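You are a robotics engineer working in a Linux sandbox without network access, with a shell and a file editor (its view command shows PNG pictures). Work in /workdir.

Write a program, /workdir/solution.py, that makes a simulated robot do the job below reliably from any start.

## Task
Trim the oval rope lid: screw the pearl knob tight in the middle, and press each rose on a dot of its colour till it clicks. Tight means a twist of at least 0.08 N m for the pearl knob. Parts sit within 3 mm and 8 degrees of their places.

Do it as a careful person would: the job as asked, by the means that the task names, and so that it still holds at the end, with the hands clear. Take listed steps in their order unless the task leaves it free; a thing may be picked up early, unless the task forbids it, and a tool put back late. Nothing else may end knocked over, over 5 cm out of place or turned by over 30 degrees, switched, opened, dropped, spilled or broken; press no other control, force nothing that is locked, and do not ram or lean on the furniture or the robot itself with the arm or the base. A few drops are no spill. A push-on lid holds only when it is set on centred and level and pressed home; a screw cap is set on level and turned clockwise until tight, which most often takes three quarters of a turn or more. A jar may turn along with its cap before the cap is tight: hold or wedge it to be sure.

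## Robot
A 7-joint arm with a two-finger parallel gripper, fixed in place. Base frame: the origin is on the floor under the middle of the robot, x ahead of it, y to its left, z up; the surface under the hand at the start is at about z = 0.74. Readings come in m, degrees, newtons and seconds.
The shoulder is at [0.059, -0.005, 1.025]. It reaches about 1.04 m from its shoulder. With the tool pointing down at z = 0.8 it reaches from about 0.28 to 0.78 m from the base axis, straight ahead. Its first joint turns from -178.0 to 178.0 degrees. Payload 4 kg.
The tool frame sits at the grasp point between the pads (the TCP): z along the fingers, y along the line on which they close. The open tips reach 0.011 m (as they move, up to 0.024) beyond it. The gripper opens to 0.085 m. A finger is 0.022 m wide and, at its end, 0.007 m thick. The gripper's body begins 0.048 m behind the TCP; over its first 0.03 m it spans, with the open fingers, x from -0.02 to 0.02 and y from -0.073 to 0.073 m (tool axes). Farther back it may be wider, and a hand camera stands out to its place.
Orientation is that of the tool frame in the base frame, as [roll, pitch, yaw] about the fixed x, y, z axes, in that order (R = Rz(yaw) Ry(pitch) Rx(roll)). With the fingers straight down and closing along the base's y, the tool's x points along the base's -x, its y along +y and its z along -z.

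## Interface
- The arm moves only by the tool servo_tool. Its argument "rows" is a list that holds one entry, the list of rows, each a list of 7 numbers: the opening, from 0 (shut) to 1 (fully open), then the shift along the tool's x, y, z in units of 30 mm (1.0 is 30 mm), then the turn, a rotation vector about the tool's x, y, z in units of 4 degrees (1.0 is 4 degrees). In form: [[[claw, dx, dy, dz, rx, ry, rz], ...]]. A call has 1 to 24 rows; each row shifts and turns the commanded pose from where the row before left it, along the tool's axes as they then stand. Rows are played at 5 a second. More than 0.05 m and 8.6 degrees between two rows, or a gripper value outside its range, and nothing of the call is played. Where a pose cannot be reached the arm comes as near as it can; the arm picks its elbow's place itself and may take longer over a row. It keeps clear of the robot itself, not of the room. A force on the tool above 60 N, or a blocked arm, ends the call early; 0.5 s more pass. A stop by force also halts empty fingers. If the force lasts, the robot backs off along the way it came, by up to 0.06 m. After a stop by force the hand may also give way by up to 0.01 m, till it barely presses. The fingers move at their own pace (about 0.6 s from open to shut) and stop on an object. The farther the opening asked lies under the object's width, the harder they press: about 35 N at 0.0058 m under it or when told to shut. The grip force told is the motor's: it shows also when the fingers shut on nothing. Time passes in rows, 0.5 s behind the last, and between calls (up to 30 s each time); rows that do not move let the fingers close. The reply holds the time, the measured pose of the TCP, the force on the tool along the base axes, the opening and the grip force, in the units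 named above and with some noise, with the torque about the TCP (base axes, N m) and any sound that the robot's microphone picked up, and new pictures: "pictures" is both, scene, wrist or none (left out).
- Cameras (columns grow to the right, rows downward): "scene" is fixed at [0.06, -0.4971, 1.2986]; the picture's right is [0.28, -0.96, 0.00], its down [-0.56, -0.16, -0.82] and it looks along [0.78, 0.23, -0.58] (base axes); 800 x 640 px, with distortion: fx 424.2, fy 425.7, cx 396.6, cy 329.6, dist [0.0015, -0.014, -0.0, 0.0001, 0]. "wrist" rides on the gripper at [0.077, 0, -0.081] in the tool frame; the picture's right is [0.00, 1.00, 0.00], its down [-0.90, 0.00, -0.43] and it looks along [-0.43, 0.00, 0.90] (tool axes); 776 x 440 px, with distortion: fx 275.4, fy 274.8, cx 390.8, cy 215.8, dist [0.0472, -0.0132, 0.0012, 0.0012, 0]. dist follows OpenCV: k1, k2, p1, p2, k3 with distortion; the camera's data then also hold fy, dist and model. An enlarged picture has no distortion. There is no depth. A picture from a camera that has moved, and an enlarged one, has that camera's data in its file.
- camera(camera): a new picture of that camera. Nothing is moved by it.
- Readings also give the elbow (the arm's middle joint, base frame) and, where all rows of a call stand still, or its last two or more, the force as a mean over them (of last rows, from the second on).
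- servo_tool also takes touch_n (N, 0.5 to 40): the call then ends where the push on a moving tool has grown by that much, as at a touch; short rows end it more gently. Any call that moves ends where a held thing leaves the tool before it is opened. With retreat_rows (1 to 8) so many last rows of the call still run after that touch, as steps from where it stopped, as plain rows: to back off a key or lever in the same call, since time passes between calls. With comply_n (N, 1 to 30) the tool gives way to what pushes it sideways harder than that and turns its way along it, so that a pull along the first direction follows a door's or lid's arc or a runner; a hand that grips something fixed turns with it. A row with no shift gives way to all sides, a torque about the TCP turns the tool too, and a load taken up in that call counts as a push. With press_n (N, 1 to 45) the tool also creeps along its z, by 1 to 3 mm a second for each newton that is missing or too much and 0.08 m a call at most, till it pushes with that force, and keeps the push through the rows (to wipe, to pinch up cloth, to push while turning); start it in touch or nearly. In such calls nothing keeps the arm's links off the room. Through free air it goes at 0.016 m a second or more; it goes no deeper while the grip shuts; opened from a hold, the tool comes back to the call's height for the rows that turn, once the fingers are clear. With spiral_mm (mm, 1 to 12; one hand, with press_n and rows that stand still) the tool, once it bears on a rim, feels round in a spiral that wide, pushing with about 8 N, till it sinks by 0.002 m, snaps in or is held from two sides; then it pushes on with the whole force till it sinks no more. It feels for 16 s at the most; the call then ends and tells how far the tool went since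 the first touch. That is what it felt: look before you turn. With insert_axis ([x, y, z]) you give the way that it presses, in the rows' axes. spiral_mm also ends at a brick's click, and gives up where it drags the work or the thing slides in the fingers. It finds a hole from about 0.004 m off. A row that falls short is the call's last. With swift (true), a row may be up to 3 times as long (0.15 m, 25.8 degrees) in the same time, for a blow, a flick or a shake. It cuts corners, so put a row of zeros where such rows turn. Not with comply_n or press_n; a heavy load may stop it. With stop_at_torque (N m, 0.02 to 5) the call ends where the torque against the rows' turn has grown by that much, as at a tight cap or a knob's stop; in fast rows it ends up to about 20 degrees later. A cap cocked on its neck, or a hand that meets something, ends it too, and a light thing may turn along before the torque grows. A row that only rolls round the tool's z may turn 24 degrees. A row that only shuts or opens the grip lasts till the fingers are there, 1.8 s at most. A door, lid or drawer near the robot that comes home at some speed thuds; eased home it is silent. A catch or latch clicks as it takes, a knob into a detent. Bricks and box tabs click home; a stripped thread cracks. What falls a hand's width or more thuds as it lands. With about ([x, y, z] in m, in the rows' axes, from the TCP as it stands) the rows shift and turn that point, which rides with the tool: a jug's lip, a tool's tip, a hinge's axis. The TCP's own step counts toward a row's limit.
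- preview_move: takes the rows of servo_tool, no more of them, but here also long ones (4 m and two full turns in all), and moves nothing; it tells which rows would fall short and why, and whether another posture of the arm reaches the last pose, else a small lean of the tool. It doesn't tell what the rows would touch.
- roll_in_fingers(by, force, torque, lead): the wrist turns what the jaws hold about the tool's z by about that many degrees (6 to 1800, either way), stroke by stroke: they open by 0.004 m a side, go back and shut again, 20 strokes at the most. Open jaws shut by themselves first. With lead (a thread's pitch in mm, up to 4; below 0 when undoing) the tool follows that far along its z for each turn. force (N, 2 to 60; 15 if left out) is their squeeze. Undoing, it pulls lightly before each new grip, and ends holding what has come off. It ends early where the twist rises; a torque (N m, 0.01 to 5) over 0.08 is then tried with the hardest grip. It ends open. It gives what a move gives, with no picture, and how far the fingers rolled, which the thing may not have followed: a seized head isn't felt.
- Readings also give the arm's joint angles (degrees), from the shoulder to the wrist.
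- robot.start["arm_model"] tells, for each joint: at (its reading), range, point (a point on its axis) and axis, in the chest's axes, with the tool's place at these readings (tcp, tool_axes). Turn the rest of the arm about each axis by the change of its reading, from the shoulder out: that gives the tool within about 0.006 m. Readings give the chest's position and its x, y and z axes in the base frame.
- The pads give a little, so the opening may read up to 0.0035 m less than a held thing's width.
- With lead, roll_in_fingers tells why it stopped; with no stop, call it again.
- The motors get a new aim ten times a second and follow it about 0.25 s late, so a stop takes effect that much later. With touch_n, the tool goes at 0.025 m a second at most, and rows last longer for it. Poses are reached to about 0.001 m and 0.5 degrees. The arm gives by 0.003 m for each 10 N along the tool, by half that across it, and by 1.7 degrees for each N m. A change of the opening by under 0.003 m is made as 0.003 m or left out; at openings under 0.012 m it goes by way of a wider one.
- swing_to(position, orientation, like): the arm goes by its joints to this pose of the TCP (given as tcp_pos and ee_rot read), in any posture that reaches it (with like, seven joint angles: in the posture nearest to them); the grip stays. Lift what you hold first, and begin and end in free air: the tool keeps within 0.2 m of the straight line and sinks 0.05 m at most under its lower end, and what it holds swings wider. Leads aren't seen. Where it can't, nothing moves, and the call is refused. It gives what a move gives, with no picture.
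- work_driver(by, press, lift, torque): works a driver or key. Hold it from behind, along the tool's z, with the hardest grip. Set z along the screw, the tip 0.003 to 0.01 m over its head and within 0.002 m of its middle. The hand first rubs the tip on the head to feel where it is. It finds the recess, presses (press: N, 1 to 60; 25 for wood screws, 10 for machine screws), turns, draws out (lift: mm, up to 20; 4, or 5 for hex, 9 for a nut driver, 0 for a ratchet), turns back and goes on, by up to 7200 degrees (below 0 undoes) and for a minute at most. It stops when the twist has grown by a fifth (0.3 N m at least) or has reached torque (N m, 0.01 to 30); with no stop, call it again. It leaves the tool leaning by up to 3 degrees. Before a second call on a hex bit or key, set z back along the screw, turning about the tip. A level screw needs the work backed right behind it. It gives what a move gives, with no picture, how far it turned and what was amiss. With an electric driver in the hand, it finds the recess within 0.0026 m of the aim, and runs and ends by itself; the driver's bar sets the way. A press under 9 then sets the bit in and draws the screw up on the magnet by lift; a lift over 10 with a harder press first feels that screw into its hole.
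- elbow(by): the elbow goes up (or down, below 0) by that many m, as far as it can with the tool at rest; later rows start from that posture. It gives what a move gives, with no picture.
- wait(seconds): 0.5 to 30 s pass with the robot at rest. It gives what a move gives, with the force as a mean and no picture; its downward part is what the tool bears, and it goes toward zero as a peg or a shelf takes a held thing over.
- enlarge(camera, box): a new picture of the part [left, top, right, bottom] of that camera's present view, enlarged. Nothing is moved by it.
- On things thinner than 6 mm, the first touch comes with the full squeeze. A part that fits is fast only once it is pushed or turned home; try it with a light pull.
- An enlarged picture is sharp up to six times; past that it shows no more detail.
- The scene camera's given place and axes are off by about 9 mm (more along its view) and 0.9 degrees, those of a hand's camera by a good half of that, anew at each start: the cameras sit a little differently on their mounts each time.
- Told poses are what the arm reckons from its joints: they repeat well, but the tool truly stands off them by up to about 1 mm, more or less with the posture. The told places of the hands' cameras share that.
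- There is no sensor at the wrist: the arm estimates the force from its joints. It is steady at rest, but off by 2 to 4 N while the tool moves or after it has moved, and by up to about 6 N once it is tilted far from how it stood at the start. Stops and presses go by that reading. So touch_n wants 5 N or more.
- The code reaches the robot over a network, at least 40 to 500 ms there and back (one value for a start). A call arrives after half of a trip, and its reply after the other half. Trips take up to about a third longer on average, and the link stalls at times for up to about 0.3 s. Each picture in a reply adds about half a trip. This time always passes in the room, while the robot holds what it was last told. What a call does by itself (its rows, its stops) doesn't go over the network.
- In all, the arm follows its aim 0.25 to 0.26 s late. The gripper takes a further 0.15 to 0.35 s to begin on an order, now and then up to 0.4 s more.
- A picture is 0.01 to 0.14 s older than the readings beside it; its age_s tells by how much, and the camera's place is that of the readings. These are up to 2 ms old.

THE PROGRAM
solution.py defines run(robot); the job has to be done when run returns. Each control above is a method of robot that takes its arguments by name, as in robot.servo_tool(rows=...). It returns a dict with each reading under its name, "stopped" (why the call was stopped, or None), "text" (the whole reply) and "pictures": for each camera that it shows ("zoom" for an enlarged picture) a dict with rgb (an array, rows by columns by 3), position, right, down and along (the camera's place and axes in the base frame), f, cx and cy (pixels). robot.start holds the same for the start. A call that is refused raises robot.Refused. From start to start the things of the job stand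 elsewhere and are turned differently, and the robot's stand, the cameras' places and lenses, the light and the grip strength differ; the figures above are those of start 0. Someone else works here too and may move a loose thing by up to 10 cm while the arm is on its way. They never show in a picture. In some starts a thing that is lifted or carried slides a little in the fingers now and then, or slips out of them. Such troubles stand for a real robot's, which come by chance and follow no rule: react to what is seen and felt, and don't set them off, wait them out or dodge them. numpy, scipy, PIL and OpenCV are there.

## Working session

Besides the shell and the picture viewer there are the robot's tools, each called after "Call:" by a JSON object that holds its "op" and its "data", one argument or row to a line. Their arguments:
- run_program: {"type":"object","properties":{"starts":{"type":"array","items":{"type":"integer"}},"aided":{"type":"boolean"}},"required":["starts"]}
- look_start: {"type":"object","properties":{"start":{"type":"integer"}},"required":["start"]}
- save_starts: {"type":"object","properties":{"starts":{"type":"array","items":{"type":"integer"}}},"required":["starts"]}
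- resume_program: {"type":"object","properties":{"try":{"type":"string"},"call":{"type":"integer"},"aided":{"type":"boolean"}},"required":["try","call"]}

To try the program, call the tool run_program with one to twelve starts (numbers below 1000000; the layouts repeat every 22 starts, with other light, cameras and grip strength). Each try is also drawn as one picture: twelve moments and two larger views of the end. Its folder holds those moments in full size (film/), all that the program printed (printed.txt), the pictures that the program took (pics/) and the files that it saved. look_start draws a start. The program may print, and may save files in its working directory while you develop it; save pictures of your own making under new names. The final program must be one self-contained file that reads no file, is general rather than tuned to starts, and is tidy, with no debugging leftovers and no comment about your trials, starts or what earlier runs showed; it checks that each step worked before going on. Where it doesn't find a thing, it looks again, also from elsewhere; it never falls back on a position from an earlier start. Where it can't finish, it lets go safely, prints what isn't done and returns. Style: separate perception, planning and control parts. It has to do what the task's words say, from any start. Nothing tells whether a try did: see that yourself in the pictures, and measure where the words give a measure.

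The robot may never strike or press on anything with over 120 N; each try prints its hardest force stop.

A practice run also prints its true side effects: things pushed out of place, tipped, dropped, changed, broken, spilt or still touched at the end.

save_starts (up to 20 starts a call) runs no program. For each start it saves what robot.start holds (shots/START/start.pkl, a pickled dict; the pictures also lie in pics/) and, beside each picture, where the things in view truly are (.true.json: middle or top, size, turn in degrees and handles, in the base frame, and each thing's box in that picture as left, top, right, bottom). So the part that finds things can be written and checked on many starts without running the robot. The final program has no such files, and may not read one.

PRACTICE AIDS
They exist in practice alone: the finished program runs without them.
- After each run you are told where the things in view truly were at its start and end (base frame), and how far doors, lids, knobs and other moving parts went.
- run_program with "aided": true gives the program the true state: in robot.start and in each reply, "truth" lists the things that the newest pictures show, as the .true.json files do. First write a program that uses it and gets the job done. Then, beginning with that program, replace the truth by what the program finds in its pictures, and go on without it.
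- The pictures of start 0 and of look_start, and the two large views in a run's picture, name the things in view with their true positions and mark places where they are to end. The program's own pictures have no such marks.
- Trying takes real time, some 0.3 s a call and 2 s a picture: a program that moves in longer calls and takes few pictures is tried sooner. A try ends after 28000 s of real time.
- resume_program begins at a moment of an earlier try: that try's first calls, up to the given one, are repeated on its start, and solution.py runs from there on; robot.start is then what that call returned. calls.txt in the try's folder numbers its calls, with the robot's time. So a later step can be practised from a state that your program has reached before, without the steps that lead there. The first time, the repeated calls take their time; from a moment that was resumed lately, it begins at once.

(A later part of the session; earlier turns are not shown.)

```bash
cd /workdir; cat src/d_control* src/e_job*
```

```text
# ======================================================================================
# Control
# ======================================================================================

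SHUT_ON_PART = 0.018  # far enough under any part's width for the full squeeze
TIP_SLIDE = 0.018  # how far a part sinks in the grip before the opening shows it
ROW_SHIFT, ROW_TURN, ROWS_PER_CALL = 0.03, 4.0, 24


class Arm:
    """Moves the tool through poses and keeps track of what was commanded, held and heard."""

    def __init__(self, robot):
        self.robot = robot
        self.reach = Reach(robot.start)
        self.reply = robot.start
        self.opening = FULL_OPENING
        self.held = None  # the part between the fingers, in the tool frame
        self.held_gap = 0.0
        self.clicked = False
        self.pops = []  # where the tool was when something was heard to come off
        self.resync()

    # ---- readings

    @property
    def pos(self):
        return np.array(self.reply["tcp_pos"], float)

    @property
    def axes(self):
        return Rotation.from_euler("xyz", self.reply["ee_rot"], degrees=True).as_matrix()

    @property
    def pose(self):
        """The measured pose; the last joint tells which way round the yaw is to be counted."""
        axes = self.axes
        rough = self.reach.azimuth(self.pos) + self.reply["joint angles"][6]
        yaw = rough + wrap(bearing(axes[:, 1]) + 90 - rough)
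        return Pose(self.pos, yaw, float(np.degrees(np.arctan2(axes[2, 0], -axes[2, 2]))))

    @property
    def gap(self):
        return self.reply["opening"]

    @property
    def squeezing(self):
        return self.reply["gripper_force"] > 2.0

    def resync(self):
        self.aim = (self.pos, self.axes)

    def request(self, tool, **arguments):
        try:
            return getattr(self.robot, tool)(**arguments)
        except self.robot.Refused as refusal:
            raise Setback(f"{tool} was refused: {refusal}") from None

    def call(self, tool, **arguments):
        """A request that moves the arm; its readings and sounds are kept."""
        self.reply = self.request(tool, **arguments)
        sounds = " ".join(line for line in self.reply["text"].splitlines() if line.startswith("heard"))
        self.clicked |= "snap" in sounds or "click" in sounds
        if "pop" in sounds:
            self.pops.append(self.pos)
        return self.reply

    def photo(self, box=None):
        if box is None:
            picture = self.request("camera", camera="wrist")["pictures"]["wrist"]
        else:
            picture = self.request("enlarge", camera="wrist", box=np.ravel(box).tolist())["pictures"]["zoom"]
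        return Shot(picture, self.pose, self.gap)

    # ---- motion

    def row(self, shift=(0.0, 0.0, 0.0), turn=(0.0, 0.0, 0.0)):
        return np.r_[self.opening / FULL_OPENING, np.divide(shift, ROW_SHIFT), np.divide(turn, ROW_TURN)].tolist()

    def rows_to(self, pose, step):
        pos, axes = self.aim
        turn = Rotation.from_matrix(axes.T @ pose.axes).as_rotvec(degrees=True)
        count = int(np.ceil(max(np.linalg.norm(pose.pos - pos) / step, np.linalg.norm(turn) / 8.0, 1)))
        rows = []
        for _ in range(count):
            rows.append(self.row((pose.pos - pos) @ axes / count, turn / count))
            axes = axes @ Rotation.from_rotvec(turn / count, degrees=True).as_matrix()
        self.aim = (pose.pos, pose.axes)
        return rows

    def play(self, rows, **options):
        """Plays rows; tells whether they all ran."""
        for first in range(0, len(rows), ROWS_PER_CALL):
            reply = self.call("servo_tool", rows=[rows[first:first + ROWS_PER_CALL]], **options)
            cut_short = reply["stopped"] or "out of reach" in reply["text"]
            if cut_short:
                self.resync()
            self.check_hold()
            if cut_short:
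                return False
        return True

    def follow(self, poses, step=0.04):
        """Through free air to the last of poses."""
        for _ in range(3):
            if not self.play([row for pose in poses for row in self.rows_to(pose, step)] + [self.row()]):
                raise Setback(f"the arm stopped on its way: {self.reply['stopped'] or 'out of reach'}")
            poses = poses[-1:]
            skew = Rotation.from_matrix(self.axes.T @ poses[0].axes).magnitude()
            if np.linalg.norm(self.pos - poses[0].pos) < 0.0025 and np.degrees(skew) < 1.0:
                return
            self.resync()

    def glide_to(self, pose):
        self.follow(glide(self.reach, self.pose, pose))

    def rise(self, height):
        """Straight up, as far as the arm reaches."""
        self.play([row for pose in between(self.reach, self.pose, self.pose.raised(height))
                   for row in self.rows_to(pose, 0.02)] + [self.row()])

    def feel_to(self, pose, force, step=0.004):
        """Slowly toward pose; tells whether something was touched on the way."""
        return not self.play(self.rows_to(pose, step), touch_n=force)

    def unfold_to(self, pose):
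        """From any posture, high over the table, into the one that the planner reckons with."""
        orientation = Rotation.from_matrix(pose.axes).as_euler("xyz", degrees=True)
        try:
            self.call("swing_to", position=pose.pos.tolist(), orientation=orientation.tolist(),
                      like=self.reach.joints(pose).tolist())
            self.resync()
        except Setback:
            self.glide_to(pose)

    # ---- forces

    def press(self, force, spiral_mm=None):
        """Pushes straight down, giving way sideways or feeling round in a spiral."""
        manner = {"spiral_mm": spiral_mm} if spiral_mm else {"comply_n": 3}
        self.play([self.row()] * 6, press_n=force, insert_axis=(-UP @ self.axes).tolist(), **manner)
        self.resync()

    def press_till_click(self):
        for force in (15, 25, 35, 45, 45):
            if not self.clicked:
                self.press(force)
        self.press(1)

    def roll(self, angle, torque, pitch):
        """Screws what stands between the fingers down, stroke by stroke; tells whether that ended early."""
        self.held = None
        reply = self.call("roll_in_fingers", by=angle, force=25, torque=torque, lead=1000 * pitch)
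        self.opening = min(self.gap, FULL_OPENING)
        self.resync()
        return "stopped" in reply["text"]

    def meets_torque(self, torque):
        """Turns the hand a little clockwise; tells whether what it grips resists that much."""
        self.play([self.row(turn=(0.0, 0.0, 2.0))] * 20, stop_at_torque=torque)
        return "torque" in (self.reply["stopped"] or "")

    # ---- fingers

    def set_opening(self, opening):
        self.held = None
        opening = min(opening, FULL_OPENING)
        if abs(opening - self.opening) > 0.001 or abs(opening - self.gap) > 0.003:
            self.opening = opening
            self.play([self.row()])

    def grip(self, held):
        self.set_opening(SHUT_ON_PART)
        self.held, self.held_gap, self.clicked = held, self.gap, False
        self.check_hold()

    def release(self, play=FINGER_PLAY):
        self.set_opening(self.gap + play)

    def check_hold(self):
        """Notices when the held part is gone, or has slid so far that the tips have only its top."""
        part = self.held
        if part and not self.squeezing:
            self.held = None
            raise Setback(f"the {part.name} is not between the fingers")
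        if part and self.gap < self.held_gap - 0.004:
            self.held, self.held_gap = replace(part, head=part.head - TIP_SLIDE * UP @ self.axes), self.gap
            raise Setback(f"the {part.name} has slid in the fingers")


# ======================================================================================
# The job: looking
# ======================================================================================

SURVEY_POSE = Pose(np.array([0.585, 0.0, 1.0]), 0.0, 25.0)  # the hand camera looks straight down
LOOK_LEVEL = 0.11  # of the TCP over the lid


class Lookout:
    """Takes the hand camera where it is needed and keeps the scene up to date."""

    def __init__(self, arm):
        self.arm = arm
        self.calibration = Calibration()
        self.scene = None

    def view(self, pose=None):
        if pose:
            self.arm.glide_to(pose)
        return View(self.arm.photo(), self.calibration)

    def enlarged(self, view, points):
        """A closer picture, with its own exposure, of the part of view that shows the points."""
        box = view.box_around(points)
        return View(self.arm.photo(box), self.calibration) if np.diff(box, axis=0).min() >= 40 else view

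    def lid_view(self, view, lid):
        return self.enlarged(view, lid.centre + CUBE * [0.115, 0.08, 0.01] @ turn_z(lid.yaw).T)

    @staticmethod
    def survey_poses(lid, ahead=0.0, asides=(0.0, 0.18, -0.26)):
        return [SURVEY_POSE.shifted([ahead, lid.centre[1] + aside, 0.0]) for aside in asides]

    def learn_scene(self, ahead):
        """Finds the lid, calibrates the camera on it, and finds the board and the parts."""
        self.calibration = Calibration()
        self.arm.unfold_to(SURVEY_POSE)
        for aside in (0.0, -0.2, 0.2, -0.4, 0.4):
            if lid := find_lid(self.view(SURVEY_POSE.shifted([ahead, aside, 0.0]))):
                break
        else:
            raise Setback("the lid was not found")
        azimuth = self.arm.reach.azimuth(lid.centre)
        poses = self.survey_poses(lid, ahead) + [Pose(lid.centre + [ahead - 0.01, 0.0, LOOK_LEVEL], azimuth + yaw, lean)
                                                 for yaw, lean in ((85, 0), (0, 12), (-85, 0))]
        wide, close = [], []
        for pose in poses:
            wide.append(self.view(pose))
            close.append(self.lid_view(wide[-1], lid).shot)
        mount, lid = calibrate(close, lid)
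        balance = white_balance([View(shot, Calibration(mount)) for shot in close], lid)
        self.calibration = Calibration(mount, balance)
        views = [View(view.shot, self.calibration) for view in wide[:3]]
        self.scene = Scene(lid, find_board(views, lid))
        self.scene.loose = find_parts(views, self.scene, self.scene.board, margin=0.01)

    def realign_lid(self, close, wide):
        """The lid has play in its jig; if its dots are not near where they were, it is sought anew."""
        scene = self.scene
        lid, count = align_lid(close, scene.lid, scene.free_dots, scene.parts())
        if 2 * count < len(scene.free_dots) and (rough := find_lid(wide)):
            guess = replace(lid, centre=np.append(rough.centre[:2], lid.centre[2]), yaw=rough.yaw)
            lid = max((lid, count), align_lid(wide, guess, scene.free_dots), key=lambda item: item[1])[0]
        scene.set_up(lid, scene.board)

    def search(self, widely):
        """Looks for all loose parts again; widely, also from more places and round the board."""
        scene = self.scene
        self.arm.set_opening(FULL_OPENING)
        poses = self.survey_poses(scene.lid)
        self.arm.unfold_to(poses[0])
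        wide, close = [], []
        for pose in poses:
            wide.append(self.view(pose))
            close.append(self.lid_view(wide[-1], scene.lid))
        if widely:
            wide += [self.view(pose) for pose in self.survey_poses(scene.lid, -0.12, (-0.35, -0.05, 0.25))]
        scene.loose = []
        self.realign_lid(close[0], wide[0])
        on_lid = find_parts(close, scene, scene.lid.slab, margin=0.01)
        scene.loose = find_parts(wide, scene, scene.board, margin=0.16 if widely else 0.01, known=on_lid)

    def inspect(self, part):
        """A close look from where the hand is; the part as it is seen, or None."""
        seen = inspect_part(self.enlarged(self.view(), part.middle + 0.04 * CUBE), self.scene, part)
        self.scene.swap(part, seen)
        return seen

    def review_lid(self):
        """Looks at the lid from above; returns the dots on which no rose shows although one was fitted."""
        scene = self.scene
        self.arm.rise(max(0.0, scene.lid.centre[2] + LOOK_LEVEL - self.arm.pos[2]))
        self.arm.set_opening(FULL_OPENING)
        wide = self.view(Pose(scene.lid.centre + [-0.04, 0.0, LOOK_LEVEL], 0.0, 20.0))
        close = self.lid_view(wide, scene.lid)
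        self.realign_lid(close, wide)
        return [index for index in scene.fitted_roses if not shows_seated(close, scene, index)]


# ======================================================================================
# The job: handling and fitting
# ======================================================================================

CLICK_TRAVEL = 0.002  # of a rose, from resting on its peg to home
THREAD_PITCH = 0.001
THREAD_TRAVEL = 0.006  # from the first thread to the seat
TIGHT_TORQUE = 0.2  # N m: well over what the knob needs, and over the error of the arm's reading
SEAT_TOLERANCE = 0.003
ATTEMPTS = 12


class Job:
    def __init__(self, robot):
        self.arm = Arm(robot)
        self.lookout = Lookout(self.arm)
        self.scene = None
        self.planner = None
        self.unsure = False  # after a setback, till the scene has been looked at again

    # ---- handling

    def travel(self, goal):
        self.arm.follow(self.planner.route(self.arm.pose, goal, self.arm.gap, self.arm.held))

    def find(self, index):
        """A part for a dot. The knob is hard to see on its own dot, so it is felt for there."""
        seated = self.scene.seated(index)
        if not self.planner.choose(index):
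            self.recover()
        if not self.planner.choose(index) and seated.kind == "knob":
            if self.touch_top(index) is not None:
                self.scene.swap(None, seated)
            self.get_clear()
        if not self.planner.choose(index):
            self.lookout.search(widely=True)
        if part := self.planner.choose(index):
            return part
        raise Setback(f"no loose {seated.name} was found")

    def line_up(self, part, index):
        """Hovers over a part until a close look bears out the plan.
        A part on the board that keeps showing from afar, but not in the hand's shadow, is taken as it showed."""
        handling = self.planner.handling(part, index)
        for _ in range(4):
            self.arm.set_opening(handling.grasp.opening)
            self.travel(handling.grasp.pose.raised(HOVER))
            seen = self.lookout.inspect(part)
            if seen is None:
                if self.planner.times_missed(part) >= 2 and self.scene.board.distance(part.middle) < 0.02:
                    return part, handling
                self.planner.vain_places.append(part.head)
                self.planner.vain_grasps.append(handling.grasp.pose)
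                raise Setback(f"the {part.name} is not where it was")
            steady = level_distance(seen.head, part.head) < 0.008 and angle_between(seen.axis, part.axis) < 8
            part, handling = seen, self.planner.handling(seen, index)
            if steady:
                return part, handling
        raise Setback(f"the {part.name} does not stay in place")

    def take_hold(self, part, grasp):
        arm = self.arm
        arm.set_opening(grasp.opening)
        if (level_distance(arm.pos, grasp.pose.pos) > 0.012
                or np.hypot(arm.pose.yaw - grasp.pose.yaw, arm.pose.lean - grasp.pose.lean) > 12):
            self.travel(grasp.pose.raised(HOVER))
        arm.follow([grasp.pose.raised(0.028)])
        self.planner.vain_grasps.append(grasp.pose)
        if arm.feel_to(grasp.pose, force=9.0):
            raise Setback(f"the fingers met something over the {part.name}")
        held = arm.pose.to_tool(part)
        held.head[1] = grasp.pose.to_tool(part).head[1]  # the pads bring it to the middle
        arm.grip(held)
        if arm.gap > grasp.width + 0.004:
            arm.release(grasp.play / 2)
            raise Setback(f"the fingers shut on something wider than the {part.name}")
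        self.planner.vain_grasps.pop()
        self.scene.swap(part, None)

    def lift(self):
        if self.arm.feel_to(self.arm.pose.raised(0.012), force=12.0):
            self.arm.release(0.007)
            raise Setback("the part does not come up freely")

    def put_down(self, pose):
        self.travel(pose.raised(0.012))
        self.arm.feel_to(pose.raised(-0.004), force=6.0, step=0.003)
        part = self.arm.pose.to_base(self.arm.held)
        self.arm.release()
        self.arm.rise(HOVER)
        self.scene.swap(None, self.scene.landing(part, part.head))

    def get_clear(self):
        """Puts down a loose part that is still held, lets go of a fixed one, and takes the hand up."""
        arm = self.arm
        arm.resync()
        if arm.held and not arm.clicked:
            arm.rise(0.015)
            self.put_down(self.planner.set_down_pose(arm.held, arm.pose) or arm.pose.raised(-0.015))
        elif arm.squeezing:
            arm.release()
        arm.rise(max(0.0, SURVEY_POSE.pos[2] - 0.07 - arm.pos[2]))

    def recover(self):
        self.get_clear()
        self.lookout.search(widely=False)
        self.unsure = False

    # ---- fitting

    def set_on_peg(self, index, riding):
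        """Lowers the held part onto its peg, on which it rides that high over its seat."""
        arm, name = self.arm, self.arm.held.name
        home = self.planner.fitting_pose(arm.held, index, arm.pose)
        if home is None:
            raise Setback(f"no way to bring the {name} onto its dot")
        self.travel(home.raised(PEG_HEIGHT + 0.008))
        arm.follow([home.raised(PEG_HEIGHT + 0.005)])
        arm.feel_to(home.raised(-0.008), force=6.0, step=0.002)
        if not -0.004 < arm.pos[2] - home.pos[2] < PEG_HEIGHT + 0.005:
            raise Setback(f"the {name} did not meet its peg")
        arm.press(6)
        if not arm.clicked and arm.pos[2] - home.pos[2] > riding + 0.0015:
            arm.press(8, spiral_mm=5)
        if not arm.clicked and arm.pos[2] - home.pos[2] > riding + 0.004:
            raise Setback(f"the {name} did not go down on its peg")

    def touch_top(self, index):
        """Brings the shut finger tips down on a dot's part; how high it stands over its seat, or None if absent."""
        home = self.planner.pushing_pose(index)
        self.travel(home.raised(0.035))
        self.arm.set_opening(0.0)
        self.arm.follow([home.raised(PEG_HEIGHT + 0.004)])
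        self.arm.feel_to(home.raised(-0.009), force=6.0, step=0.002)
        excess = self.arm.pos[2] - home.pos[2]
        return excess if excess > -0.004 else None

    def press_rose(self, index):
        """Presses a rose home, in the grip if it is held, and if it does not click so, from above."""
        arm, name = self.arm, self.scene.seated(index).name
        if arm.held:
            self.set_on_peg(index, riding=CLICK_TRAVEL)
            arm.press_till_click()
            arm.release()
            arm.rise(HOVER)
            if not arm.clicked:
                raise Setback(f"the {name} did not click")
            return
        arm.clicked = False
        if self.touch_top(index) is None:
            raise Setback(f"the {name} is not on its dot")
        arm.press_till_click()
        excess = arm.pos[2] - self.planner.pushing_pose(index).pos[2]
        arm.rise(HOVER)
        if not arm.clicked:
            if excess > SEAT_TOLERANCE:
                raise Setback(f"the {name} does not go home")
            print(f"The {name} gave no click under the full push, but it is down on the lid.")

    def screw_knob(self, index):
        """Turns the knob down its stud till it resists, then checks the twist and the height."""
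        arm = self.arm
        seated = self.scene.seated(index)
        grasp = grasp_at(seated, self.arm.reach.azimuth(seated.head), 0.0, tip_gap=0.008)
        if arm.held:
            self.set_on_peg(index, riding=THREAD_TRAVEL)
        else:
            self.take_hold(seated, grasp)
        for _ in range(6):
            stiff = arm.roll(900, TIGHT_TORQUE, THREAD_PITCH)
            if abs(arm.gap - grasp.opening) > 0.012:
                raise Setback("the pearl knob left the stud")
            if stiff and self.is_tight(grasp):
                break
        else:
            raise Setback("the pearl knob does not get tight")
        arm.rise(HOVER)
        excess = self.touch_top(index)
        arm.rise(HOVER)
        if excess is None or excess > SEAT_TOLERANCE:
            raise Setback("the pearl knob is stiff, but not down on the lid")

    def is_tight(self, grasp):
        """Tries the knob with the whole hand."""
        arm = self.arm
        arm.set_opening(grasp.opening)
        arm.glide_to(replace(grasp.pose, pos=arm.pos))
        arm.set_opening(SHUT_ON_PART)
        tight = arm.meets_torque(1.5 * TIGHT_TORQUE)
        arm.release()
        return tight

    def advance(self, index):
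        """One step toward getting a part onto a dot."""
        if self.unsure:
            self.recover()
        part = self.find(index)
        if self.scene.dot_under(part) is None:
            part, handling = self.line_up(part, index)
            self.take_hold(part, handling.grasp)
            self.lift()
            if handling.set_down:
                return self.put_down(handling.set_down)
        (self.screw_knob if part.kind == "knob" else self.press_rose)(index)
        self.scene.swap(part, None)
        self.scene.fitted.add(index)
        self.check_roses()

    def check_roses(self):
        """Strikes off the fitted roses that do not show on their dots or were heard to come off."""
        scene, pops = self.scene, self.arm.pops
        undone = self.lookout.review_lid()
        while pops and scene.fitted_roses:
            place = pops.pop()
            undone.append(min(scene.fitted_roses, key=lambda index: level_distance(place, scene.lid.place(index))))
        if undone:
            scene.fitted -= set(undone)
            raise Setback(f"the {scene.seated(undone[0]).name} is not fast on its dot")

    # ---- the whole

    def prepare(self):
        for ahead in (0.0, -0.03, 0.03):
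            try:
                self.lookout.learn_scene(ahead)
                self.scene = self.lookout.scene
                self.planner = Planner(self.arm.reach, self.scene)
                return True
            except Setback as setback:
                print(f"Looking again: {setback}")
        return False

    def trim_lid(self):
        """Fits the parts in the leaflet's order, each within its number of attempts."""
        kinds = self.scene.lid.kinds
        attempts = [0] * len(kinds)
        while due := [index for index in self.scene.free_dots if attempts[index] < ATTEMPTS]:
            index = min(due, key=lambda index: KINDS.index(kinds[index]))
            attempts[index] += 1
            try:
                self.advance(index)
            except Setback as setback:
                print(f"Trying again: {setback}")
                self.unsure = True

    def retire(self):
        try:
            self.get_clear()
        except Setback as setback:
            print(f"Letting go here: {setback}")
            self.arm.release()
            self.arm.rise(0.1)


def run(robot):
    job = Job(robot)
    if not job.prepare():
        print("Not done: the lid was not made out, so no part is fitted.")
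        return
    job.trim_lid()
    job.retire()
    missing = [job.scene.seated(index).name for index in job.scene.free_dots]
    print("Not done: " + ", ".join(missing) if missing else "Done: the knob is tight and the six roses are home.")
```

```bash
cd /workdir; cat src/b1_lid* src/b2_parts*
```

```text
# ======================================================================================
# Perception: the camera
# ======================================================================================

@dataclass(frozen=True, eq=False)
class Shot:
    """A picture of the hand camera, with the hand's state when it was taken."""
    picture: dict
    tool: Pose
    opening: float


@dataclass(frozen=True, eq=False)
class Calibration:
    mount: np.ndarray = field(default_factory=lambda: np.zeros(6))  # shift and turn in the camera's own axes
    balance: np.ndarray = field(default_factory=lambda: np.ones(3))  # gains that take out the colour cast


class View:
    """A shot with the camera's errors taken out."""

    def __init__(self, shot, calibration):
        picture = shot.picture
        told = Rotation.from_matrix(np.column_stack([picture["right"], picture["down"], picture["along"]]))
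        self.shot = shot
        self.rgb = picture["rgb"]
        self.balance = calibration.balance
        self.pos = picture["position"] + told.apply(calibration.mount[:3])
        self.axes = (told * Rotation.from_rotvec(calibration.mount[3:])).as_matrix()
        self.focal = np.array([picture["f"], picture.get("fy", picture["f"])])
        self.centre = np.array([picture["cx"], picture["cy"]])
        self.distortion = np.array(picture.get("dist", np.zeros(5)), float)
        self.size = np.array(self.rgb.shape[1::-1])

    def project(self, points):
        local = (points - self.pos) @ self.axes
        x, y = np.moveaxis(local[..., :2] / np.maximum(local[..., 2:], 1e-3), -1, 0)
        k1, k2, p1, p2, k3 = self.distortion
        r2 = np.minimum(x * x + y * y, 3.2)
        radial = 1 + r2 * (k1 + r2 * (k2 + r2 * k3))
        return np.stack([x * radial + 2 * p1 * x * y + p2 * (r2 + 2 * x * x),
                         y * radial + 2 * p2 * x * y + p1 * (r2 + 2 * y * y)], -1) * self.focal + self.centre

    def pixels_per_metre(self, point):
        return self.focal[0] / max((point - self.pos) @ self.axes[:, 2], 0.01)

    def box_around(self, points):
        pixels = self.project(points)
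        return np.clip(np.array([pixels.min(0), pixels.max(0) + 1]), 0, self.size).astype(int)

    def sample(self, image, points):
        pixels = np.clip(self.project(points), -10, 10000).astype(np.float32)
        return cv2.remap(image, pixels[..., 0], pixels[..., 1], cv2.INTER_LINEAR)

    def unhidden(self, parts=()):
        """One where neither the fingers nor the given parts are in the way."""
        mask = np.ones(self.rgb.shape[:2], np.float32)
        gap = self.shot.opening / 2
        tip = 0.024 - 0.0135 * (self.shot.opening / FULL_OPENING) ** 3
        blocks = [(0.012, (gap - 0.001, gap + 0.009), (tip + 0.001, tip - 0.039)),
                  (0.015, (gap + 0.003, gap + 0.018), (tip - 0.012, tip - 0.045)),
                  (0.021, (gap - 0.006, gap + 0.036), (tip - 0.036, tip - 0.065)),
                  (0.021, (0.0, 0.075), (-0.045, -0.06))]
        for half, ys, zs in blocks:
            for side in (-1, 1):
                corners = np.array([(x, side * y, z) for x in (-half, half) for y in ys for z in zs])
                paint_hull(mask, self.project(self.shot.tool.pos + corners @ self.shot.tool.axes.T), 0.0)
        for part in parts:
            if (part.middle - self.pos) @ self.axes[:, 2] > part.shape.height:
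                paint_hull(mask, self.project(part.middle + 1.15 * (np.vstack(part.bodies) - part.middle)), 0.0)
        return mask


def paint_hull(image, pixels, value):
    hull = cv2.convexHull(np.clip(pixels * 16, -1e6, 1e6).astype(np.int32))
    cv2.fillConvexPoly(image, hull, value, shift=4)


def chroma(rgb, lift=6.0):
    """Colour without brightness: the shares of red, green and blue. The lift calms the grain of dark pixels."""
    lifted = rgb.astype(np.float32) + lift
    return lifted / lifted.sum(axis=-1, keepdims=True)


def is_purple(rgb):
    red, green, blue = np.moveaxis(chroma(rgb), -1, 0)
    return (blue > green + 0.015) & (red > green + 0.01) & (red < blue + 0.11)


def white_balance(views, lid):
    """The gains that make the rope grey. They are taken where it is half shaded, as lit rope may be glaring."""
    grid = plan_grid(lid.centre[2])
    between_dots = np.min([dot.distance(grid) for dot in lid.dots], axis=0) > 0.006
    rope = grid[(lid.slab.distance(grid) < -0.005) & between_dots][None]
    colours = np.vstack([view.sample(cv2.blur(view.rgb, (5, 5)), rope)[view.sample(view.unhidden(), rope) > 0.99]
                         for view in views])
    low, high = np.percentile(colours.sum(axis=1), [10, 40])
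    colour = colours[(colours.sum(axis=1) >= low) & (colours.sum(axis=1) <= high)].mean(axis=0)
    return colour[1] / colour


# ======================================================================================
# Perception: the lid and the board
# ======================================================================================

PLAN_CELL = 0.002


def plan_grid(height):
    """Points at one height all over the work place."""
    x, y = np.meshgrid(np.arange(0.3, 1.0, PLAN_CELL), np.arange(-0.9, 0.9, PLAN_CELL), indexing="ij")
    return np.dstack([x, y, np.full(x.shape, height)])


def board_cells(views, grid):
    """The cells that show the board's purple, and those within its outline."""
    purple = np.any([view.sample(is_purple(view.rgb) * view.unhidden(), grid) > 0.5 for view in views], axis=0)
    labels, count = ndimage.label(ndimage.binary_opening(purple, iterations=4))
    inside = np.zeros(purple.shape, np.uint8)
    if count:
        areas = np.bincount(labels.ravel())[1:]
        paint_hull(inside, np.argwhere(np.isin(labels, 1 + np.flatnonzero(areas > 0.15 * areas.max())))[:, ::-1], 1)
    return purple, inside > 0


def find_board(views, lid):
    grid = plan_grid(lid.centre[2] - LID_THICKNESS)
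    cells = grid[board_cells(views, grid)[1]]
    (x, y), sides, angle = cv2.minAreaRect(cells[:, :2].astype(np.float32))
    if np.abs(np.sort(sides) - 2 * BOARD_HALF).max() > 0.05:
        raise Setback("the board was not seen whole")
    return Slab("purple", np.array([x, y, grid[0, 0, 2]]), BOARD_THICKNESS,
                lid.yaw + (angle - lid.yaw + 45) % 90 - 45, BOARD_HALF)


def find_lid(view):
    """Rough place of the lid, the one large thing on the board, or None."""
    grid = plan_grid(TABLE_HEIGHT + BOARD_THICKNESS + LID_THICKNESS)
    purple, inside = board_cells([view], grid)
    filled = ndimage.binary_fill_holes(inside & ~purple & (view.sample(view.unhidden(), grid) > 0.5))
    core = grid[ndimage.distance_transform_edt(filled) * PLAN_CELL > LID_HALF[1] - 0.025]
    if len(core) * PLAN_CELL ** 2 < 0.004:
        return None
    long_side = np.linalg.eigh(np.cov(core[:, :2].T))[1][:, 1]
    return Lid(core.mean(axis=0), bearing(long_side * np.sign(long_side[0])))


def fit_dot(view, colours, clear, guess):
    """Middle of the round dot near guess and its colour against the rope, or None."""
    angles = np.linspace(0, 2 * np.pi, 72, endpoint=False)
    spokes = np.stack([np.cos(angles), np.sin(angles), 0 * angles], axis=1)
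    centre, radius = guess.copy(), DOT_RADIUS
    for span in (0.008, 0.004, 0.003):
        radii = radius + np.linspace(-span, span, 41)
        points = centre + spokes[:, None] * radii[None, :, None]
        usable = view.sample(clear, points).min(axis=1) > 0.99
        if usable.sum() < 30:
            return None
        profiles = view.sample(colours, points[usable])
        inner = view.sample(colours, centre + spokes[usable, None] * radius * np.linspace(0.45, 0.7, 4)[None, :, None])
        colour, rope = np.median(inner, axis=(0, 1)), np.median(profiles[:, -4:], axis=(0, 1))
        contrast = colour - rope
        if np.linalg.norm(contrast) < 0.008:
            return None
        share = np.clip((profiles - rope) @ contrast / (contrast @ contrast), 0, 1.5)
        fall = -ndimage.gaussian_filter1d(share, 2.0, axis=1, order=1, mode="nearest")
        edge = spokes[usable, :2] * radii[fall.argmax(axis=1), None]
        fit = least_squares(lambda v: np.append(np.linalg.norm(edge - v[:2], axis=1) - v[2], v[2] - DOT_RADIUS),
                            [0, 0, radius], loss="cauchy", f_scale=3e-4, x_scale=1e-3)
        centre[:2] += fit.x[:2]
        radius = fit.x[2]
    if np.mean(np.abs(fit.fun) < 6e-4) < 0.6 or abs(radius - DOT_RADIUS) > 0.0025:
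        return None
    return centre, contrast


def fit_dots(view, lid, indices, hiding=()):
    colours, clear = chroma(view.rgb), view.unhidden(hiding)
    found = {index: fit_dot(view, colours, clear, lid.place(index)) for index in indices}
    return {index: dot for index, dot in found.items() if dot}


def align_lid(view, lid, indices, hiding=()):
    """The lid shifted and turned onto those of its dots that the view shows, and their number."""
    def moved(v):
        return replace(lid, centre=lid.centre + [v[0], v[1], 0.0], yaw=lid.yaw + v[2] * 1000)

    def misses(v):
        return np.append([(moved(v).place(index) - dot[0])[:2] for index, dot in dots.items()], 0.3 * v[2])

    for _ in range(2):
        dots = fit_dots(view, lid, indices, hiding)
        if dots:
            lid = moved(least_squares(misses, np.zeros(3), loss="soft_l1", f_scale=0.001, x_scale=1e-3).x)
    return lid, len(dots)


def name_dots(contrasts):
    """Kinds of the parts for the dots, from the dots' colours against the rope."""
    rim = range(1, len(contrasts))
    yellow = sorted(rim, key=lambda index: contrasts[index][2] - contrasts[index][1])[:2]
    red = sorted(set(rim) - set(yellow), key=lambda index: -contrasts[index][0])[:2]
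    return ("knob",) + tuple("yellow" if index in yellow else "red" if index in red else "pink" for index in rim)


def calibrate(shots, lid):
    """The camera's mounting error and the lid's true place, from the dots in several shots."""
    mount, indices = np.zeros(6), range(len(DOT_PATTERN))
    for _ in range(3):
        seen = []
        for shot in shots:
            view = View(shot, Calibration(mount))
            dots = fit_dots(view, align_lid(view, lid, indices)[0], indices)
            if dots:
                seen.append((shot, dots, view.project(np.array([dot[0] for dot in dots.values()]))))
        if len(seen) < 4:
            raise Setback("the dots of the lid were not seen well enough")

        def misses(v):
            guess = Lid(v[6:9], v[9] * 1000)
            terms = [0.3 * v[:6] / [0.004, 0.004, 0.012, 0.008, 0.008, 0.008]]
            for shot, dots, pixels in seen:
                view, places = View(shot, Calibration(v[:6])), np.array([guess.place(index) for index in dots])
                terms.append(1000 * (view.project(places) - pixels).ravel() / view.pixels_per_metre(guess.centre))
            return np.concatenate(terms)

        fit = least_squares(misses, np.r_[mount, lid.centre, lid.yaw / 1000], loss="soft_l1", f_scale=0.5, x_scale=1e-3)
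        mount, lid = fit.x[:6], Lid(fit.x[6:9], fit.x[9] * 1000)
    contrasts = [[dots[index][1] for _, dots, _ in seen if index in dots] for index in indices]
    if np.median(np.abs(fit.fun)) > 0.8 or not all(contrasts):
        raise Setback("the views of the lid do not agree")
    return mount, replace(lid, kinds=name_dots([np.median(values, axis=0) for values in contrasts]))


# ======================================================================================
# Perception: the parts
# ======================================================================================

# A material's tone (red share less green share, blue share less green share) runs along a path from
# its brightly lit to its shaded look, with some spread. Grey is (0, 0).
MATERIALS = {
    "purple": ([(0.035, 0.06), (0.07, 0.125)], 0.015),
    "rope": ([(-0.008, 0.022), (0.003, -0.002), (0.016, -0.02)], 0.008),
    "wood": ([(-0.005, 0.015), (0.06, -0.085)], 0.012),
    "mat": ([(-0.035, -0.015), (-0.09, -0.07)], 0.015),
    "red": ([(0.52, 0.005), (0.85, 0.0)], 0.045),
    "pink": ([(0.19, 0.068), (0.42, 0.072)], 0.024),
    "yellow": ([(0.14, -0.335), (0.19, -0.32), (0.245, -0.245)], 0.036),
    "green": ([(-0.05, -0.035), (-0.32, -0.27)], 0.027),
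    "brass": ([(0.02, -0.17), (0.04, -0.22), (0.1, -0.235), (0.18, -0.16)], 0.026),
    "pearl": ([(-0.003, -0.01), (0.01, -0.055), (0.045, -0.105), (0.085, -0.075)], 0.015),
    "knob dot": ([(0.0, -0.03), (0.02, -0.15), (0.07, -0.23), (0.12, -0.23)], 0.022),
    "red dot": ([(0.25, 0.005), (0.55, 0.005)], 0.028),
    "pink dot": ([(0.0, 0.02), (0.05, 0.04), (0.16, 0.06)], 0.015),
    "yellow dot": ([(-0.005, -0.05), (0.015, -0.28), (0.09, -0.3)], 0.022),
}
FAIR_MISFIT, WORST_MISFIT = 1.5, 4.0  # in spreads
LEAST_SUPPORT = 0.3


class Colours:
    """The colours that a view shows toward some points, set against what lies behind those points."""

    def __init__(self, view, points, scene, hiding):
        rgb = cv2.GaussianBlur(view.sample(view.rgb, points) * view.balance, (0, 0), 0.8)
        red, green, blue = np.moveaxis(chroma(rgb, lift=2.0), -1, 0)
        self.tone = np.dstack([red - green, blue - green])
        self.visible = view.sample(view.unhidden(hiding), points)
        self.backdrop = np.minimum(self.misfit("wood"), self.misfit("mat"))
        run = (points - view.pos) / np.maximum(view.pos[2] - points[..., 2:], 1e-3)
        for slab in scene.supports + scene.lid.dots + scene.lid.pegs:
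            levels = slab.top[2] - np.unique([0.0, slab.thickness / 2, slab.thickness])
            distances = [slab.distance(view.pos + run * (view.pos[2] - level)) for level in levels]
            self.backdrop[distances[0] < -0.003] = 1.0
            near = np.min(distances, axis=0) < 0.0015
            self.backdrop[near] = np.minimum(self.backdrop[near], self.misfit(slab.material, near))

    def misfit(self, material, where=...):
        """From 0 where the colour is the material's to 1 where it surely is not."""
        path, spread = MATERIALS[material]
        corners = np.array(path, np.float32)
        spreads = np.inf
        for corner, leg in zip(corners, np.diff(corners, axis=0)):
            offset = self.tone[where] - corner
            share = np.clip(offset @ leg / (leg @ leg), 0, 1)
            spreads = np.minimum(spreads, np.linalg.norm(offset - share[..., None] * leg, axis=-1) / spread)
        return np.clip((spreads - FAIR_MISFIT) / (WORST_MISFIT - FAIR_MISFIT), 0, 1)

    def favour(self, material):
        """From -1 where the backdrop fits far better to 1 where the material does; zero where hidden."""
        return (self.backdrop - self.misfit(material)) * self.visible


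class Patch:
    """The evidence for a part in one view, on a small square across the line of sight."""
    CELL, COUNT = 0.0005, 170

    def __init__(self, view, scene, part, hiding):
        self.eye = view.pos
        self.axes = frame_along(part.middle - view.pos)
        self.scale = np.linalg.norm(part.middle - view.pos) / self.CELL
        offsets = (np.dstack(np.indices((self.COUNT, self.COUNT))[::-1]) - self.COUNT / 2) * self.CELL
        colours = Colours(view, part.middle + offsets @ self.axes[:, :2].T, scene, hiding)
        self.visible = colours.visible
        head, foot = (colours.favour(material) for material in part.materials)
        self.favours = [head, foot]

    def silhouette(self, part):
        """1 where the head would show, 2 where the foot would."""
        labels = np.zeros((self.COUNT, self.COUNT), np.uint8)
        head_in_front = (self.eye - part.middle) @ part.axis > 0
        for index in (1, 0) if head_in_front else (0, 1):
            local = (part.bodies[index] - self.eye) @ self.axes
            paint_hull(labels, local[:, :2] / local[:, 2:] * self.scale + self.COUNT / 2, index + 1)
        return labels

    def evidence(self, part):
        """The area that speaks for the part, less that which speaks against it."""
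        labels = self.silhouette(part)
        return sum(favour[labels == index + 1].sum() for index, favour in enumerate(self.favours)) * self.CELL ** 2


def patches_of(views, scene, part, hiding):
    """From those views that show a good deal of the part."""
    patches = [Patch(view, scene, part, hiding) for view in views]
    return [patch for patch in patches if patch.visible[patch.silhouette(part) > 0].mean() > 0.4]


def evidence(patches, part):
    """In units of the part's cross section, and as a mean over the views."""
    return sum(patch.evidence(part) for patch in patches) / (np.pi * part.shape.radius ** 2 * len(patches))


def support(patches, part):
    """The share of the part's visible outline that looks as it should, less what looks alike around it."""
    area = total = 0.0
    for patch in patches:
        inside = patch.silhouette(part) > 0
        around = (cv2.distanceTransform(np.uint8(~inside), cv2.DIST_L2, 3) * Patch.CELL // 0.003) == 1
        area += patch.visible[inside].sum()
        total += patch.evidence(part) - np.maximum(np.maximum(*patch.favours)[around], 0).sum() * 3 * Patch.CELL ** 2
    return total / max(area * Patch.CELL ** 2, 0.5 * np.pi * part.shape.radius ** 2)


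def best_fit(patches, variant, count, step=3.0, penalty=lambda shifts: 0.0):
    """The variant(shifts in mm) with the most evidence."""
    def cost(shifts):
        return penalty(shifts) - evidence(patches, variant(shifts))

    shifts = np.zeros(count)
    for size in (step, 1.0):
        simplex = shifts + np.vstack([np.zeros(count), size * np.eye(count)])
        shifts = minimize(cost, shifts, method="Nelder-Mead",
                          options={"initial_simplex": simplex, "xatol": size / 8, "fatol": 1.0}).x
    return variant(shifts)


def fit_level(patches, part):
    """The part slid and turned over its ground to where the views show it."""
    def variant(shifts):
        turn = turn_z(4 * shifts[2]) if part.stance != "upright" else np.eye(3)
        middle = part.middle + [shifts[0] / 1000, shifts[1] / 1000, 0.0]
        return Part(part.kind, middle + turn @ (part.head - part.middle), turn @ part.axis)

    return best_fit(patches, variant, 2 if part.stance == "upright" else 3)


def fit_freely(patches, part):
    def variant(shifts):
        turn = Rotation.from_rotvec(frame_along(part.axis) @ [4 * shifts[3], 4 * shifts[4], 0.0], degrees=True)
        return Part(part.kind, part.head + shifts[:3] / 1000, turn.apply(part.axis))

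    return best_fit(patches, variant, 5)


def fit_resting(patches, scene, kind, place):
    """The best of the ways in which a part can rest near place."""
    tilts = Part(kind, place, UP).shape.rests[1:]
    axes = [UP] + [direction(heading, tilt) for tilt in tilts for heading in range(0, 360, 60 if tilt < 120 else 120)]
    fits = [fit_level(patches, scene.resting(kind, place, axis)) for axis in axes]
    best = max(fits, key=lambda fit: evidence(patches, fit) + 0.04 * (fit.stance == "upright"))
    return fit_level(patches, scene.resting(kind, best.head, best.axis, scene.ground(best.middle)))


def candidates(views, scene, area, margin):
    """Places on a slab or within margin of it that have a part's colours, as (strength, kind, place)."""
    grid = plan_grid(area.top[2] + 0.024)
    rows, columns = np.nonzero(area.distance(grid) < margin)
    grid = grid[rows.min():rows.max(), columns.min():columns.max()]
    seen = [Colours(view, grid, scene, [scene.seated(index) for index in scene.fitted]) for view in views]
    found = []
    for kind in {scene.lid.kinds[index] for index in scene.free_dots}:
        materials = Part(kind, UP, UP).materials
        strength = np.max([ndimage.gaussian_filter(np.maximum(*map(colours.favour, materials)), 0.007 / PLAN_CELL)
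                           * (ndimage.gaussian_filter(colours.favour(materials[0]), 0.004 / PLAN_CELL) > 0.15)
                           for colours in seen], axis=0)
        peaks = (strength == ndimage.maximum_filter(strength, int(0.03 / PLAN_CELL))) & (strength > 0.15)
        found += sorted(((value, kind, place) for value, place in zip(strength[peaks], grid[peaks])),
                        key=lambda item: -item[0])[:6]
    return sorted(found, key=lambda item: -item[0])


def find_parts(views, scene, area, margin, known=()):
    """The loose parts that the views show on and round a slab, added to those already known."""
    seated = [scene.seated(index) for index in scene.fitted]
    found = []
    for _, kind, place in candidates(views, scene, area, margin):
        if any(other.kind == kind and level_distance(other.head, place) < 0.02 for _, other in found):
            continue
        if not (patches := patches_of(views, scene, scene.resting(kind, place, UP), seated)):
            continue
        part = fit_resting(patches, scene, kind, place)
        if len(patches) > 1:
            free = fit_freely(patches, part)
            if evidence(patches, free) > evidence(patches, part) + 0.12 and abs(free.bottom - part.bottom) < 0.02:
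                part = free
        if area.distance(part.middle) < margin:
            found.append((support(patches_of(views, scene, part, seated), part), part))
    parts = list(known)
    for share, part in sorted(found, key=lambda item: -item[0]):
        apart = all(np.linalg.norm(part.middle - other.middle) > 0.022 for other in parts + seated)
        if apart and share > LEAST_SUPPORT:
            parts.append(part)
    return parts


def inspect_part(view, scene, part):
    """The part as a close view shows it, or None if it is not there."""
    patches = [Patch(view, scene, part, scene.parts(but=part))]
    same, other = fit_level(patches, part), fit_resting(patches, scene, part.kind, part.head)
    best = other if evidence(patches, other) > evidence(patches, same) + 0.06 else same
    return best if level_distance(best.middle, part.middle) < 0.025 and support(patches, best) > LEAST_SUPPORT else None


def shows_seated(view, scene, index):
    """Whether the view shows the right rose on a dot."""
    part = scene.seated(index)
    patches = [Patch(view, scene, part, [scene.seated(other) for other in scene.fitted - {index}])]
    seen = fit_level(patches, part)
    return level_distance(seen.head, part.head) < 0.012 and support(patches, seen) > LEAST_SUPPORT / 2
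```

```bash
cd /workdir; cat src/y_log.py src/w_inject.py; cat tmp/tr.sh; cat tmp/lg.py; cat runs/025_start2361/printed.txt | cut -c1-220 | head -150
```

```text
import pickle as _pk, sys as _sys, builtins as _bi, traceback as _tb
_LOG=[]; _OUT=[]
def print(*a,**k): _OUT.append(' '.join(str(x) for x in a))
class _Rec:
    def __init__(s,robot): s._r=robot; s.start=robot.start; s.Refused=robot.Refused
    def __getattr__(s,name):
        f=getattr(s._r,name)
        def g(**kw):
            r=f(**kw)
            fr=_sys._getframe(1); chain=[]; job=None
            while fr:
                if fr.f_code.co_name not in ('g','call','request','play','run','trim_lid','advance','_run','<module>','<listcomp>'): chain.append(fr.f_code.co_name)
                if isinstance(fr.f_locals.get('self'),Job): job=fr.f_locals['self']
                if fr.f_code.co_name=='run': break
                fr=fr.f_back
            tag='/'.join(chain[::-1])
            skip=('t:','tcp_pos','ee_rot','wrist_f','wrist_t','opening','gripper_f','joint','elbow','chest')
            ex=[l[:150] for l in r['text'].split('\n') if not l.startswith(skip)]
            e={'tag':tag,'name':name,'reply':{k:v for k,v in r.items() if k not in('pictures','text')}}
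            for c,p in r.get('pictures',{}).items():
                if 'truth' in r: p['truth']=r['truth']
                e['pic']={**p,'rgb':cv2.imencode('.png',p['rgb'])[1]}
                if job is not None:
                    po=job.arm.pose; e['tool']=(po.pos,po.yaw,po.lean); e['opening']=job.arm.reply['opening']; cal=job.lookout.calibration; e['mount']=cal.mount
                    h=job.arm.held; e['held']=h and (h.kind,h.head,h.axis)
                    if job.scene:
                        sc=job.scene; e['balance']=cal.balance; e['scene']=dict(lid=(sc.lid.centre,sc.lid.yaw,sc.lid.kinds),board=(sc.board.top,sc.board.yaw),loose=[(p.kind,p.head,p.axis) for p in sc.loose],fitted=list(sc.fitted))
            _LOG.append(e)
            if 'tcp_pos' in r and name not in ('camera','enlarge'):
                o={k:v for k,v in kw.items() if k in('touch_n','press_n','spiral_mm','by','stop_at_torque')}
                _OUT.append(f"#{len(_LOG)} t={r['t']} {tag} {o or ''} p={r['tcp_pos']} F={r['wrist_force']} T={r['wrist_torque'][2]} o={r['opening']} g={r['gripper_force']} q={[round(x) for x in r['joint angles']]} {ex or ''}")
            else: _OUT.append(f"#{len(_LOG)} {tag} {name}")
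            return r
        return g
def _spy(name,fmt):
    owner,attr=(globals()[name.split('.')[0]],name.split('.')[1]) if '.' in name else (None,name)
    f=getattr(owner,attr) if owner else globals()[attr]
    def g(*a,**k):
        r=f(*a,**k); t=fmt(r,*a)
        if t!=(): _OUT.append('   >'+attr+' '+t)
        return r
    setattr(owner,attr,g) if owner else globals().__setitem__(attr,g)
_P=lambda p: p and f"{p.kind} {p.stance} {p.head.round(4).tolist()} h{p.heading:.0f} t{slope(p.axis):.0f}"
_Q=lambda p: p and f"{p.pos.round(4).tolist()} yaw{p.yaw:.0f} lean{p.lean:.0f}"
_spy('find_parts',lambda r,*a:'; '.join(map(_P,r)))
_spy('inspect_part',lambda r,v,s,p:f"{_P(r)} from {_P(p)}")
_spy('align_lid',lambda r,v,l,i,*a:l.kinds and f"{r[1]}/{len(i)} d={((r[0].centre-l.centre)*1000).round(1)} {r[0].yaw-l.yaw:.1f}")
_spy('calibrate',lambda r,*a:f"{(r[0]*1000).round(1)} {r[1].centre.round(4)} {r[1].yaw:.1f} {r[1].kinds}")
_spy('Planner.handling',lambda r,*a:f"{_Q(r.grasp.pose)} w{r.grasp.width:.3f} play{r.grasp.play} -> {_Q(r.set_down)}")
_spy('Planner.fitting_pose',lambda r,*a:f"{_Q(r)}")
_spy('Job.touch_top',lambda r,*a:f"{r and round(r*1000,1)}")
_spy('Job.is_tight',lambda r,*a:f"{r}")
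_run=run
def run(robot):
    try: _run(_Rec(robot))
    except Exception: _OUT.append(_tb.format_exc()); _bi.print('CRASH',_OUT[-1][-500:])
    _pk.dump(_LOG,open('log.pkl','wb')); open('trace.txt','w').write('\n'.join(_OUT)+'\n')
    _bi.print('\n'.join(l[:90] for l in _OUT if 'injected' not in l and l.startswith(('The','Trying','Looking','Letting','Done','Not done','INJ'))))


_rng=None
_sop=Job.set_on_peg; _seen={}
MODES=['lid','lid','edge','edge','board','near','near','far']
def _drop(job,index,riding):
    global _rng
    arm=job.arm; sc=job.scene
    if _rng is None: _rng=np.random.default_rng(int(arm.robot.start['pictures']['wrist']['rgb'].astype(np.int64).sum())+SEED)
    _seen[index]=_seen.get(index,0)+1
    if _seen[index]>1 or _rng.random()>(0.9 if index==0 else 0.55): return _sop(job,index,riding)
    mode=_rng.choice(MODES)
    c=sc.lid.centre
    if mode=='lid': p=c+[_rng.uniform(-.09,.09),_rng.uniform(-.05,.05),0]
    elif mode=='edge': a=_rng.uniform(0,6.28); p=c+[0.125*np.cos(a),0.09*np.sin(a),0]
    elif mode=='near': p=sc.lid.place(index)+[*_rng.normal(0,0.006,2),0]
    elif mode=='far': p=np.array([_rng.choice([0.55,0.8]),c[1]+_rng.choice([-1,1])*_rng.uniform(0.1,0.3),c[2]])
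    else: p=np.array([_rng.uniform(0.56,0.8),c[1]+_rng.choice([-1,1])*_rng.uniform(0.1,0.3),c[2]])
    h=_rng.uniform(0.035,0.06) if mode!='near' else _rng.uniform(0.015,0.04)
    pose=Pose(p+UP*(h+0.028),arm.reach.azimuth(p)+_rng.uniform(-50,50),arm.pose.lean+_rng.choice([0,0,15,30]))
    if arm.reach.strain(pose)==np.inf: pose=replace(pose,lean=20.0,yaw=arm.reach.azimuth(p))
    job.travel(arm.reach.pulled_in(pose))
    name=arm.held.name; print('INJ',name,mode,p.round(3),round(h,3),round(pose.lean))
    arm.set_opening(0.05); arm.call('wait',seconds=1)
    raise Setback('injected')
Job.set_on_peg=_drop
SEED=2
#!/bin/bash
# run first last
sed -n "$2,$3p" /workdir/runs/$1/trace.txt | sed -E "s/'mean force: \[[^]]*\]'(, )?//; s/ \[\]//; s/; the commanded pose.*//; s/ g=[0-9.]*//" | cut -c1-${4:-210}
import sys,pickle,cv2,numpy as np
def load(run):
    L=pickle.load(open(f'/workdir/runs/{run}/log.pkl','rb'))
    for i,e in enumerate(L): e['n']=i+1; e['run']=run
    return L
def rgb(e): return cv2.imdecode(e['pic']['rgb'],1)
def sheet(ims,out,cols,w):
    t=[]
    for im,txt in ims:
        im=cv2.resize(np.ascontiguousarray(im[...,::-1]),(w,int(im.shape[0]*w/im.shape[1])),interpolation=cv2.INTER_AREA)
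        for k,l in enumerate(txt.split('\n')): cv2.putText(im,l,(4,14+15*k),0,0.45,(0,0,0),3); cv2.putText(im,l,(4,14+15*k),0,0.45,(0,255,255),1)
        t.append(im)
    rows=[]
    for i in range(0,len(t),cols):
        r=t[i:i+cols]; h=max(x.shape[0] for x in r)
        rows.append(np.hstack([np.pad(x,((0,h-x.shape[0]),(0,0),(0,0))) for x in r]+[np.zeros((h,w,3),np.uint8)]*(cols-len(r))))
    cv2.imwrite(out,np.vstack(rows))
if __name__=='__main__':
    ims=[]
    for a in sys.argv[3:]:
        run,ns=a.split(':'); L=load(run)
        sel=[e for e in L if 'pic' in e and (str(e['n']) in ns.split(',') or (not ns[0].isdigit() and ns in e['tag']+' '+e['name']))]
        ims+=[(rgb(e),f"{run} #{e['n']} yaw {e['tool'][1]:.0f} lean {e['tool'][2]:.0f}") for e in sel]
    sheet(ims,'/workdir/tmp/m.png',int(sys.argv[1]),int(sys.argv[2]))
INJ pearl knob board [ 0.677 -0.298  0.771] 0.051 30
Trying again: the red rose is not fast on its dot
The red rose gave no click under the full push, but it is down on the lid.
INJ pink rose lid [ 0.665 -0.053  0.771] 0.049 27
Trying again: the pink rose is not fast on its dot
The pink rose gave no click under the full push, but it is down on the lid.
INJ yellow rose edge [0.661 0.049 0.771] 0.052 12
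INJ yellow rose lid [0.695 0.003 0.771] 0.049 12
Trying again: the fingers met something over the yellow rose
Done: the knob is tight and the six roses are home.
```

```bash
cd /workdir; grep -n "not fast\|gave no click\|INJ\|heard" runs/025_start2361/trace.txt | sed -E 's/q=\[[^]]*\]//' | cut -c1-260
```

```text
71:INJ pearl knob board [ 0.677 -0.298  0.771] 0.051 30
149:#114 t=372.6 press_rose/press_till_click/press {'press_n': 25} p=[0.7697, -0.0406, 0.8022] F=[-2.8, -0.4, 23.4] T=0.27 o=0.0304 g=31.9  ['mean force: [-4.6, -0.38, 21.75]', 'heard: snap']
182:#140 t=427.9 press_rose/press_till_click/press {'press_n': 45} p=[0.6087, -0.0408, 0.7967] F=[-4.1, -1.2, 45.2] T=0.19 o=0.0304 g=31.8  ['mean force: [-5.08, -1.37, 41.78]', 'heard: snap']
183:#141 t=429.8 press_rose/press_till_click/press {'press_n': 1} p=[0.6059, -0.0401, 0.7966] F=[2.2, -0.3, 3.4] T=0.22 o=0.0304 g=31.7  ['mean force: [4.53, -0.55, 11.27]', 'heard: pop']
184:#142 t=431.2 press_rose/release/set_opening  p=[0.6038, -0.0393, 0.7947] F=[0.0, 1.1, -0.1] T=0.1 o=0.0472 g=0.1  ['mean force: [1.11, 0.02, 1.4]', 'heard: snap']
192:Trying again: the red rose is not fast on its dot
219:The red rose gave no click under the full push, but it is down on the lid.
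245:#189 t=503.9 press_rose/press_till_click/press {'press_n': 25} p=[0.7271, 0.0064, 0.8009] F=[-2.2, 0.6, 22.6] T=0.09 o=0.0308 g=32.1  ['mean force: [-4.48, 0.55, 21.65]', 'heard: snap']
270:INJ pink rose lid [ 0.665 -0.053  0.771] 0.049 27
354:#272 t=658.5 press_rose/press_till_click/press {'press_n': 45} p=[0.6484, -0.0852, 0.7965] F=[-4.0, 1.5, 45.4] T=0.33 o=0.0308 g=31.9  ['mean force: [-4.81, 1.62, 40.84]', 'heard: snap']
355:#273 t=660.4 press_rose/press_till_click/press {'press_n': 1} p=[0.6469, -0.0851, 0.7967] F=[1.9, 0.3, 2.2] T=0.15 o=0.03 g=32.0  ['mean force: [4.8, -0.61, 11.45]', 'heard: pop']
356:#274 t=661.7 press_rose/release/set_opening  p=[0.6446, -0.0842, 0.7945] F=[-0.1, 1.1, 1.0] T=0.08 o=0.0468 g=0.0  ['mean force: [0.58, 0.54, 1.44]', 'heard: snap']
365:Trying again: the pink rose is not fast on its dot
392:The pink rose gave no click under the full push, but it is down on the lid.
414:INJ yellow rose edge [0.661 0.049 0.771] 0.052 12
453:#347 t=779.3 press_rose/press_till_click/press {'press_n': 35} p=[0.73, -0.0825, 0.7969] F=[-2.2, 0.7, 31.2] T=0.01 o=0.0308 g=31.7  ['mean force: [-5.05, -0.66, 30.86]', 'heard: snap']
478:INJ yellow rose lid [0.695 0.003 0.771] 0.049 12
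544:#412 t=887.2 press_rose/press_till_click/press {'press_n': 25} p=[0.6488, 0.0059, 0.8016] F=[-5.1, 0.5, 24.6] T=0.25 o=0.0308 g=32.4  ['mean force: [-5.85, -0.27, 22.6]', 'heard: snap']
```

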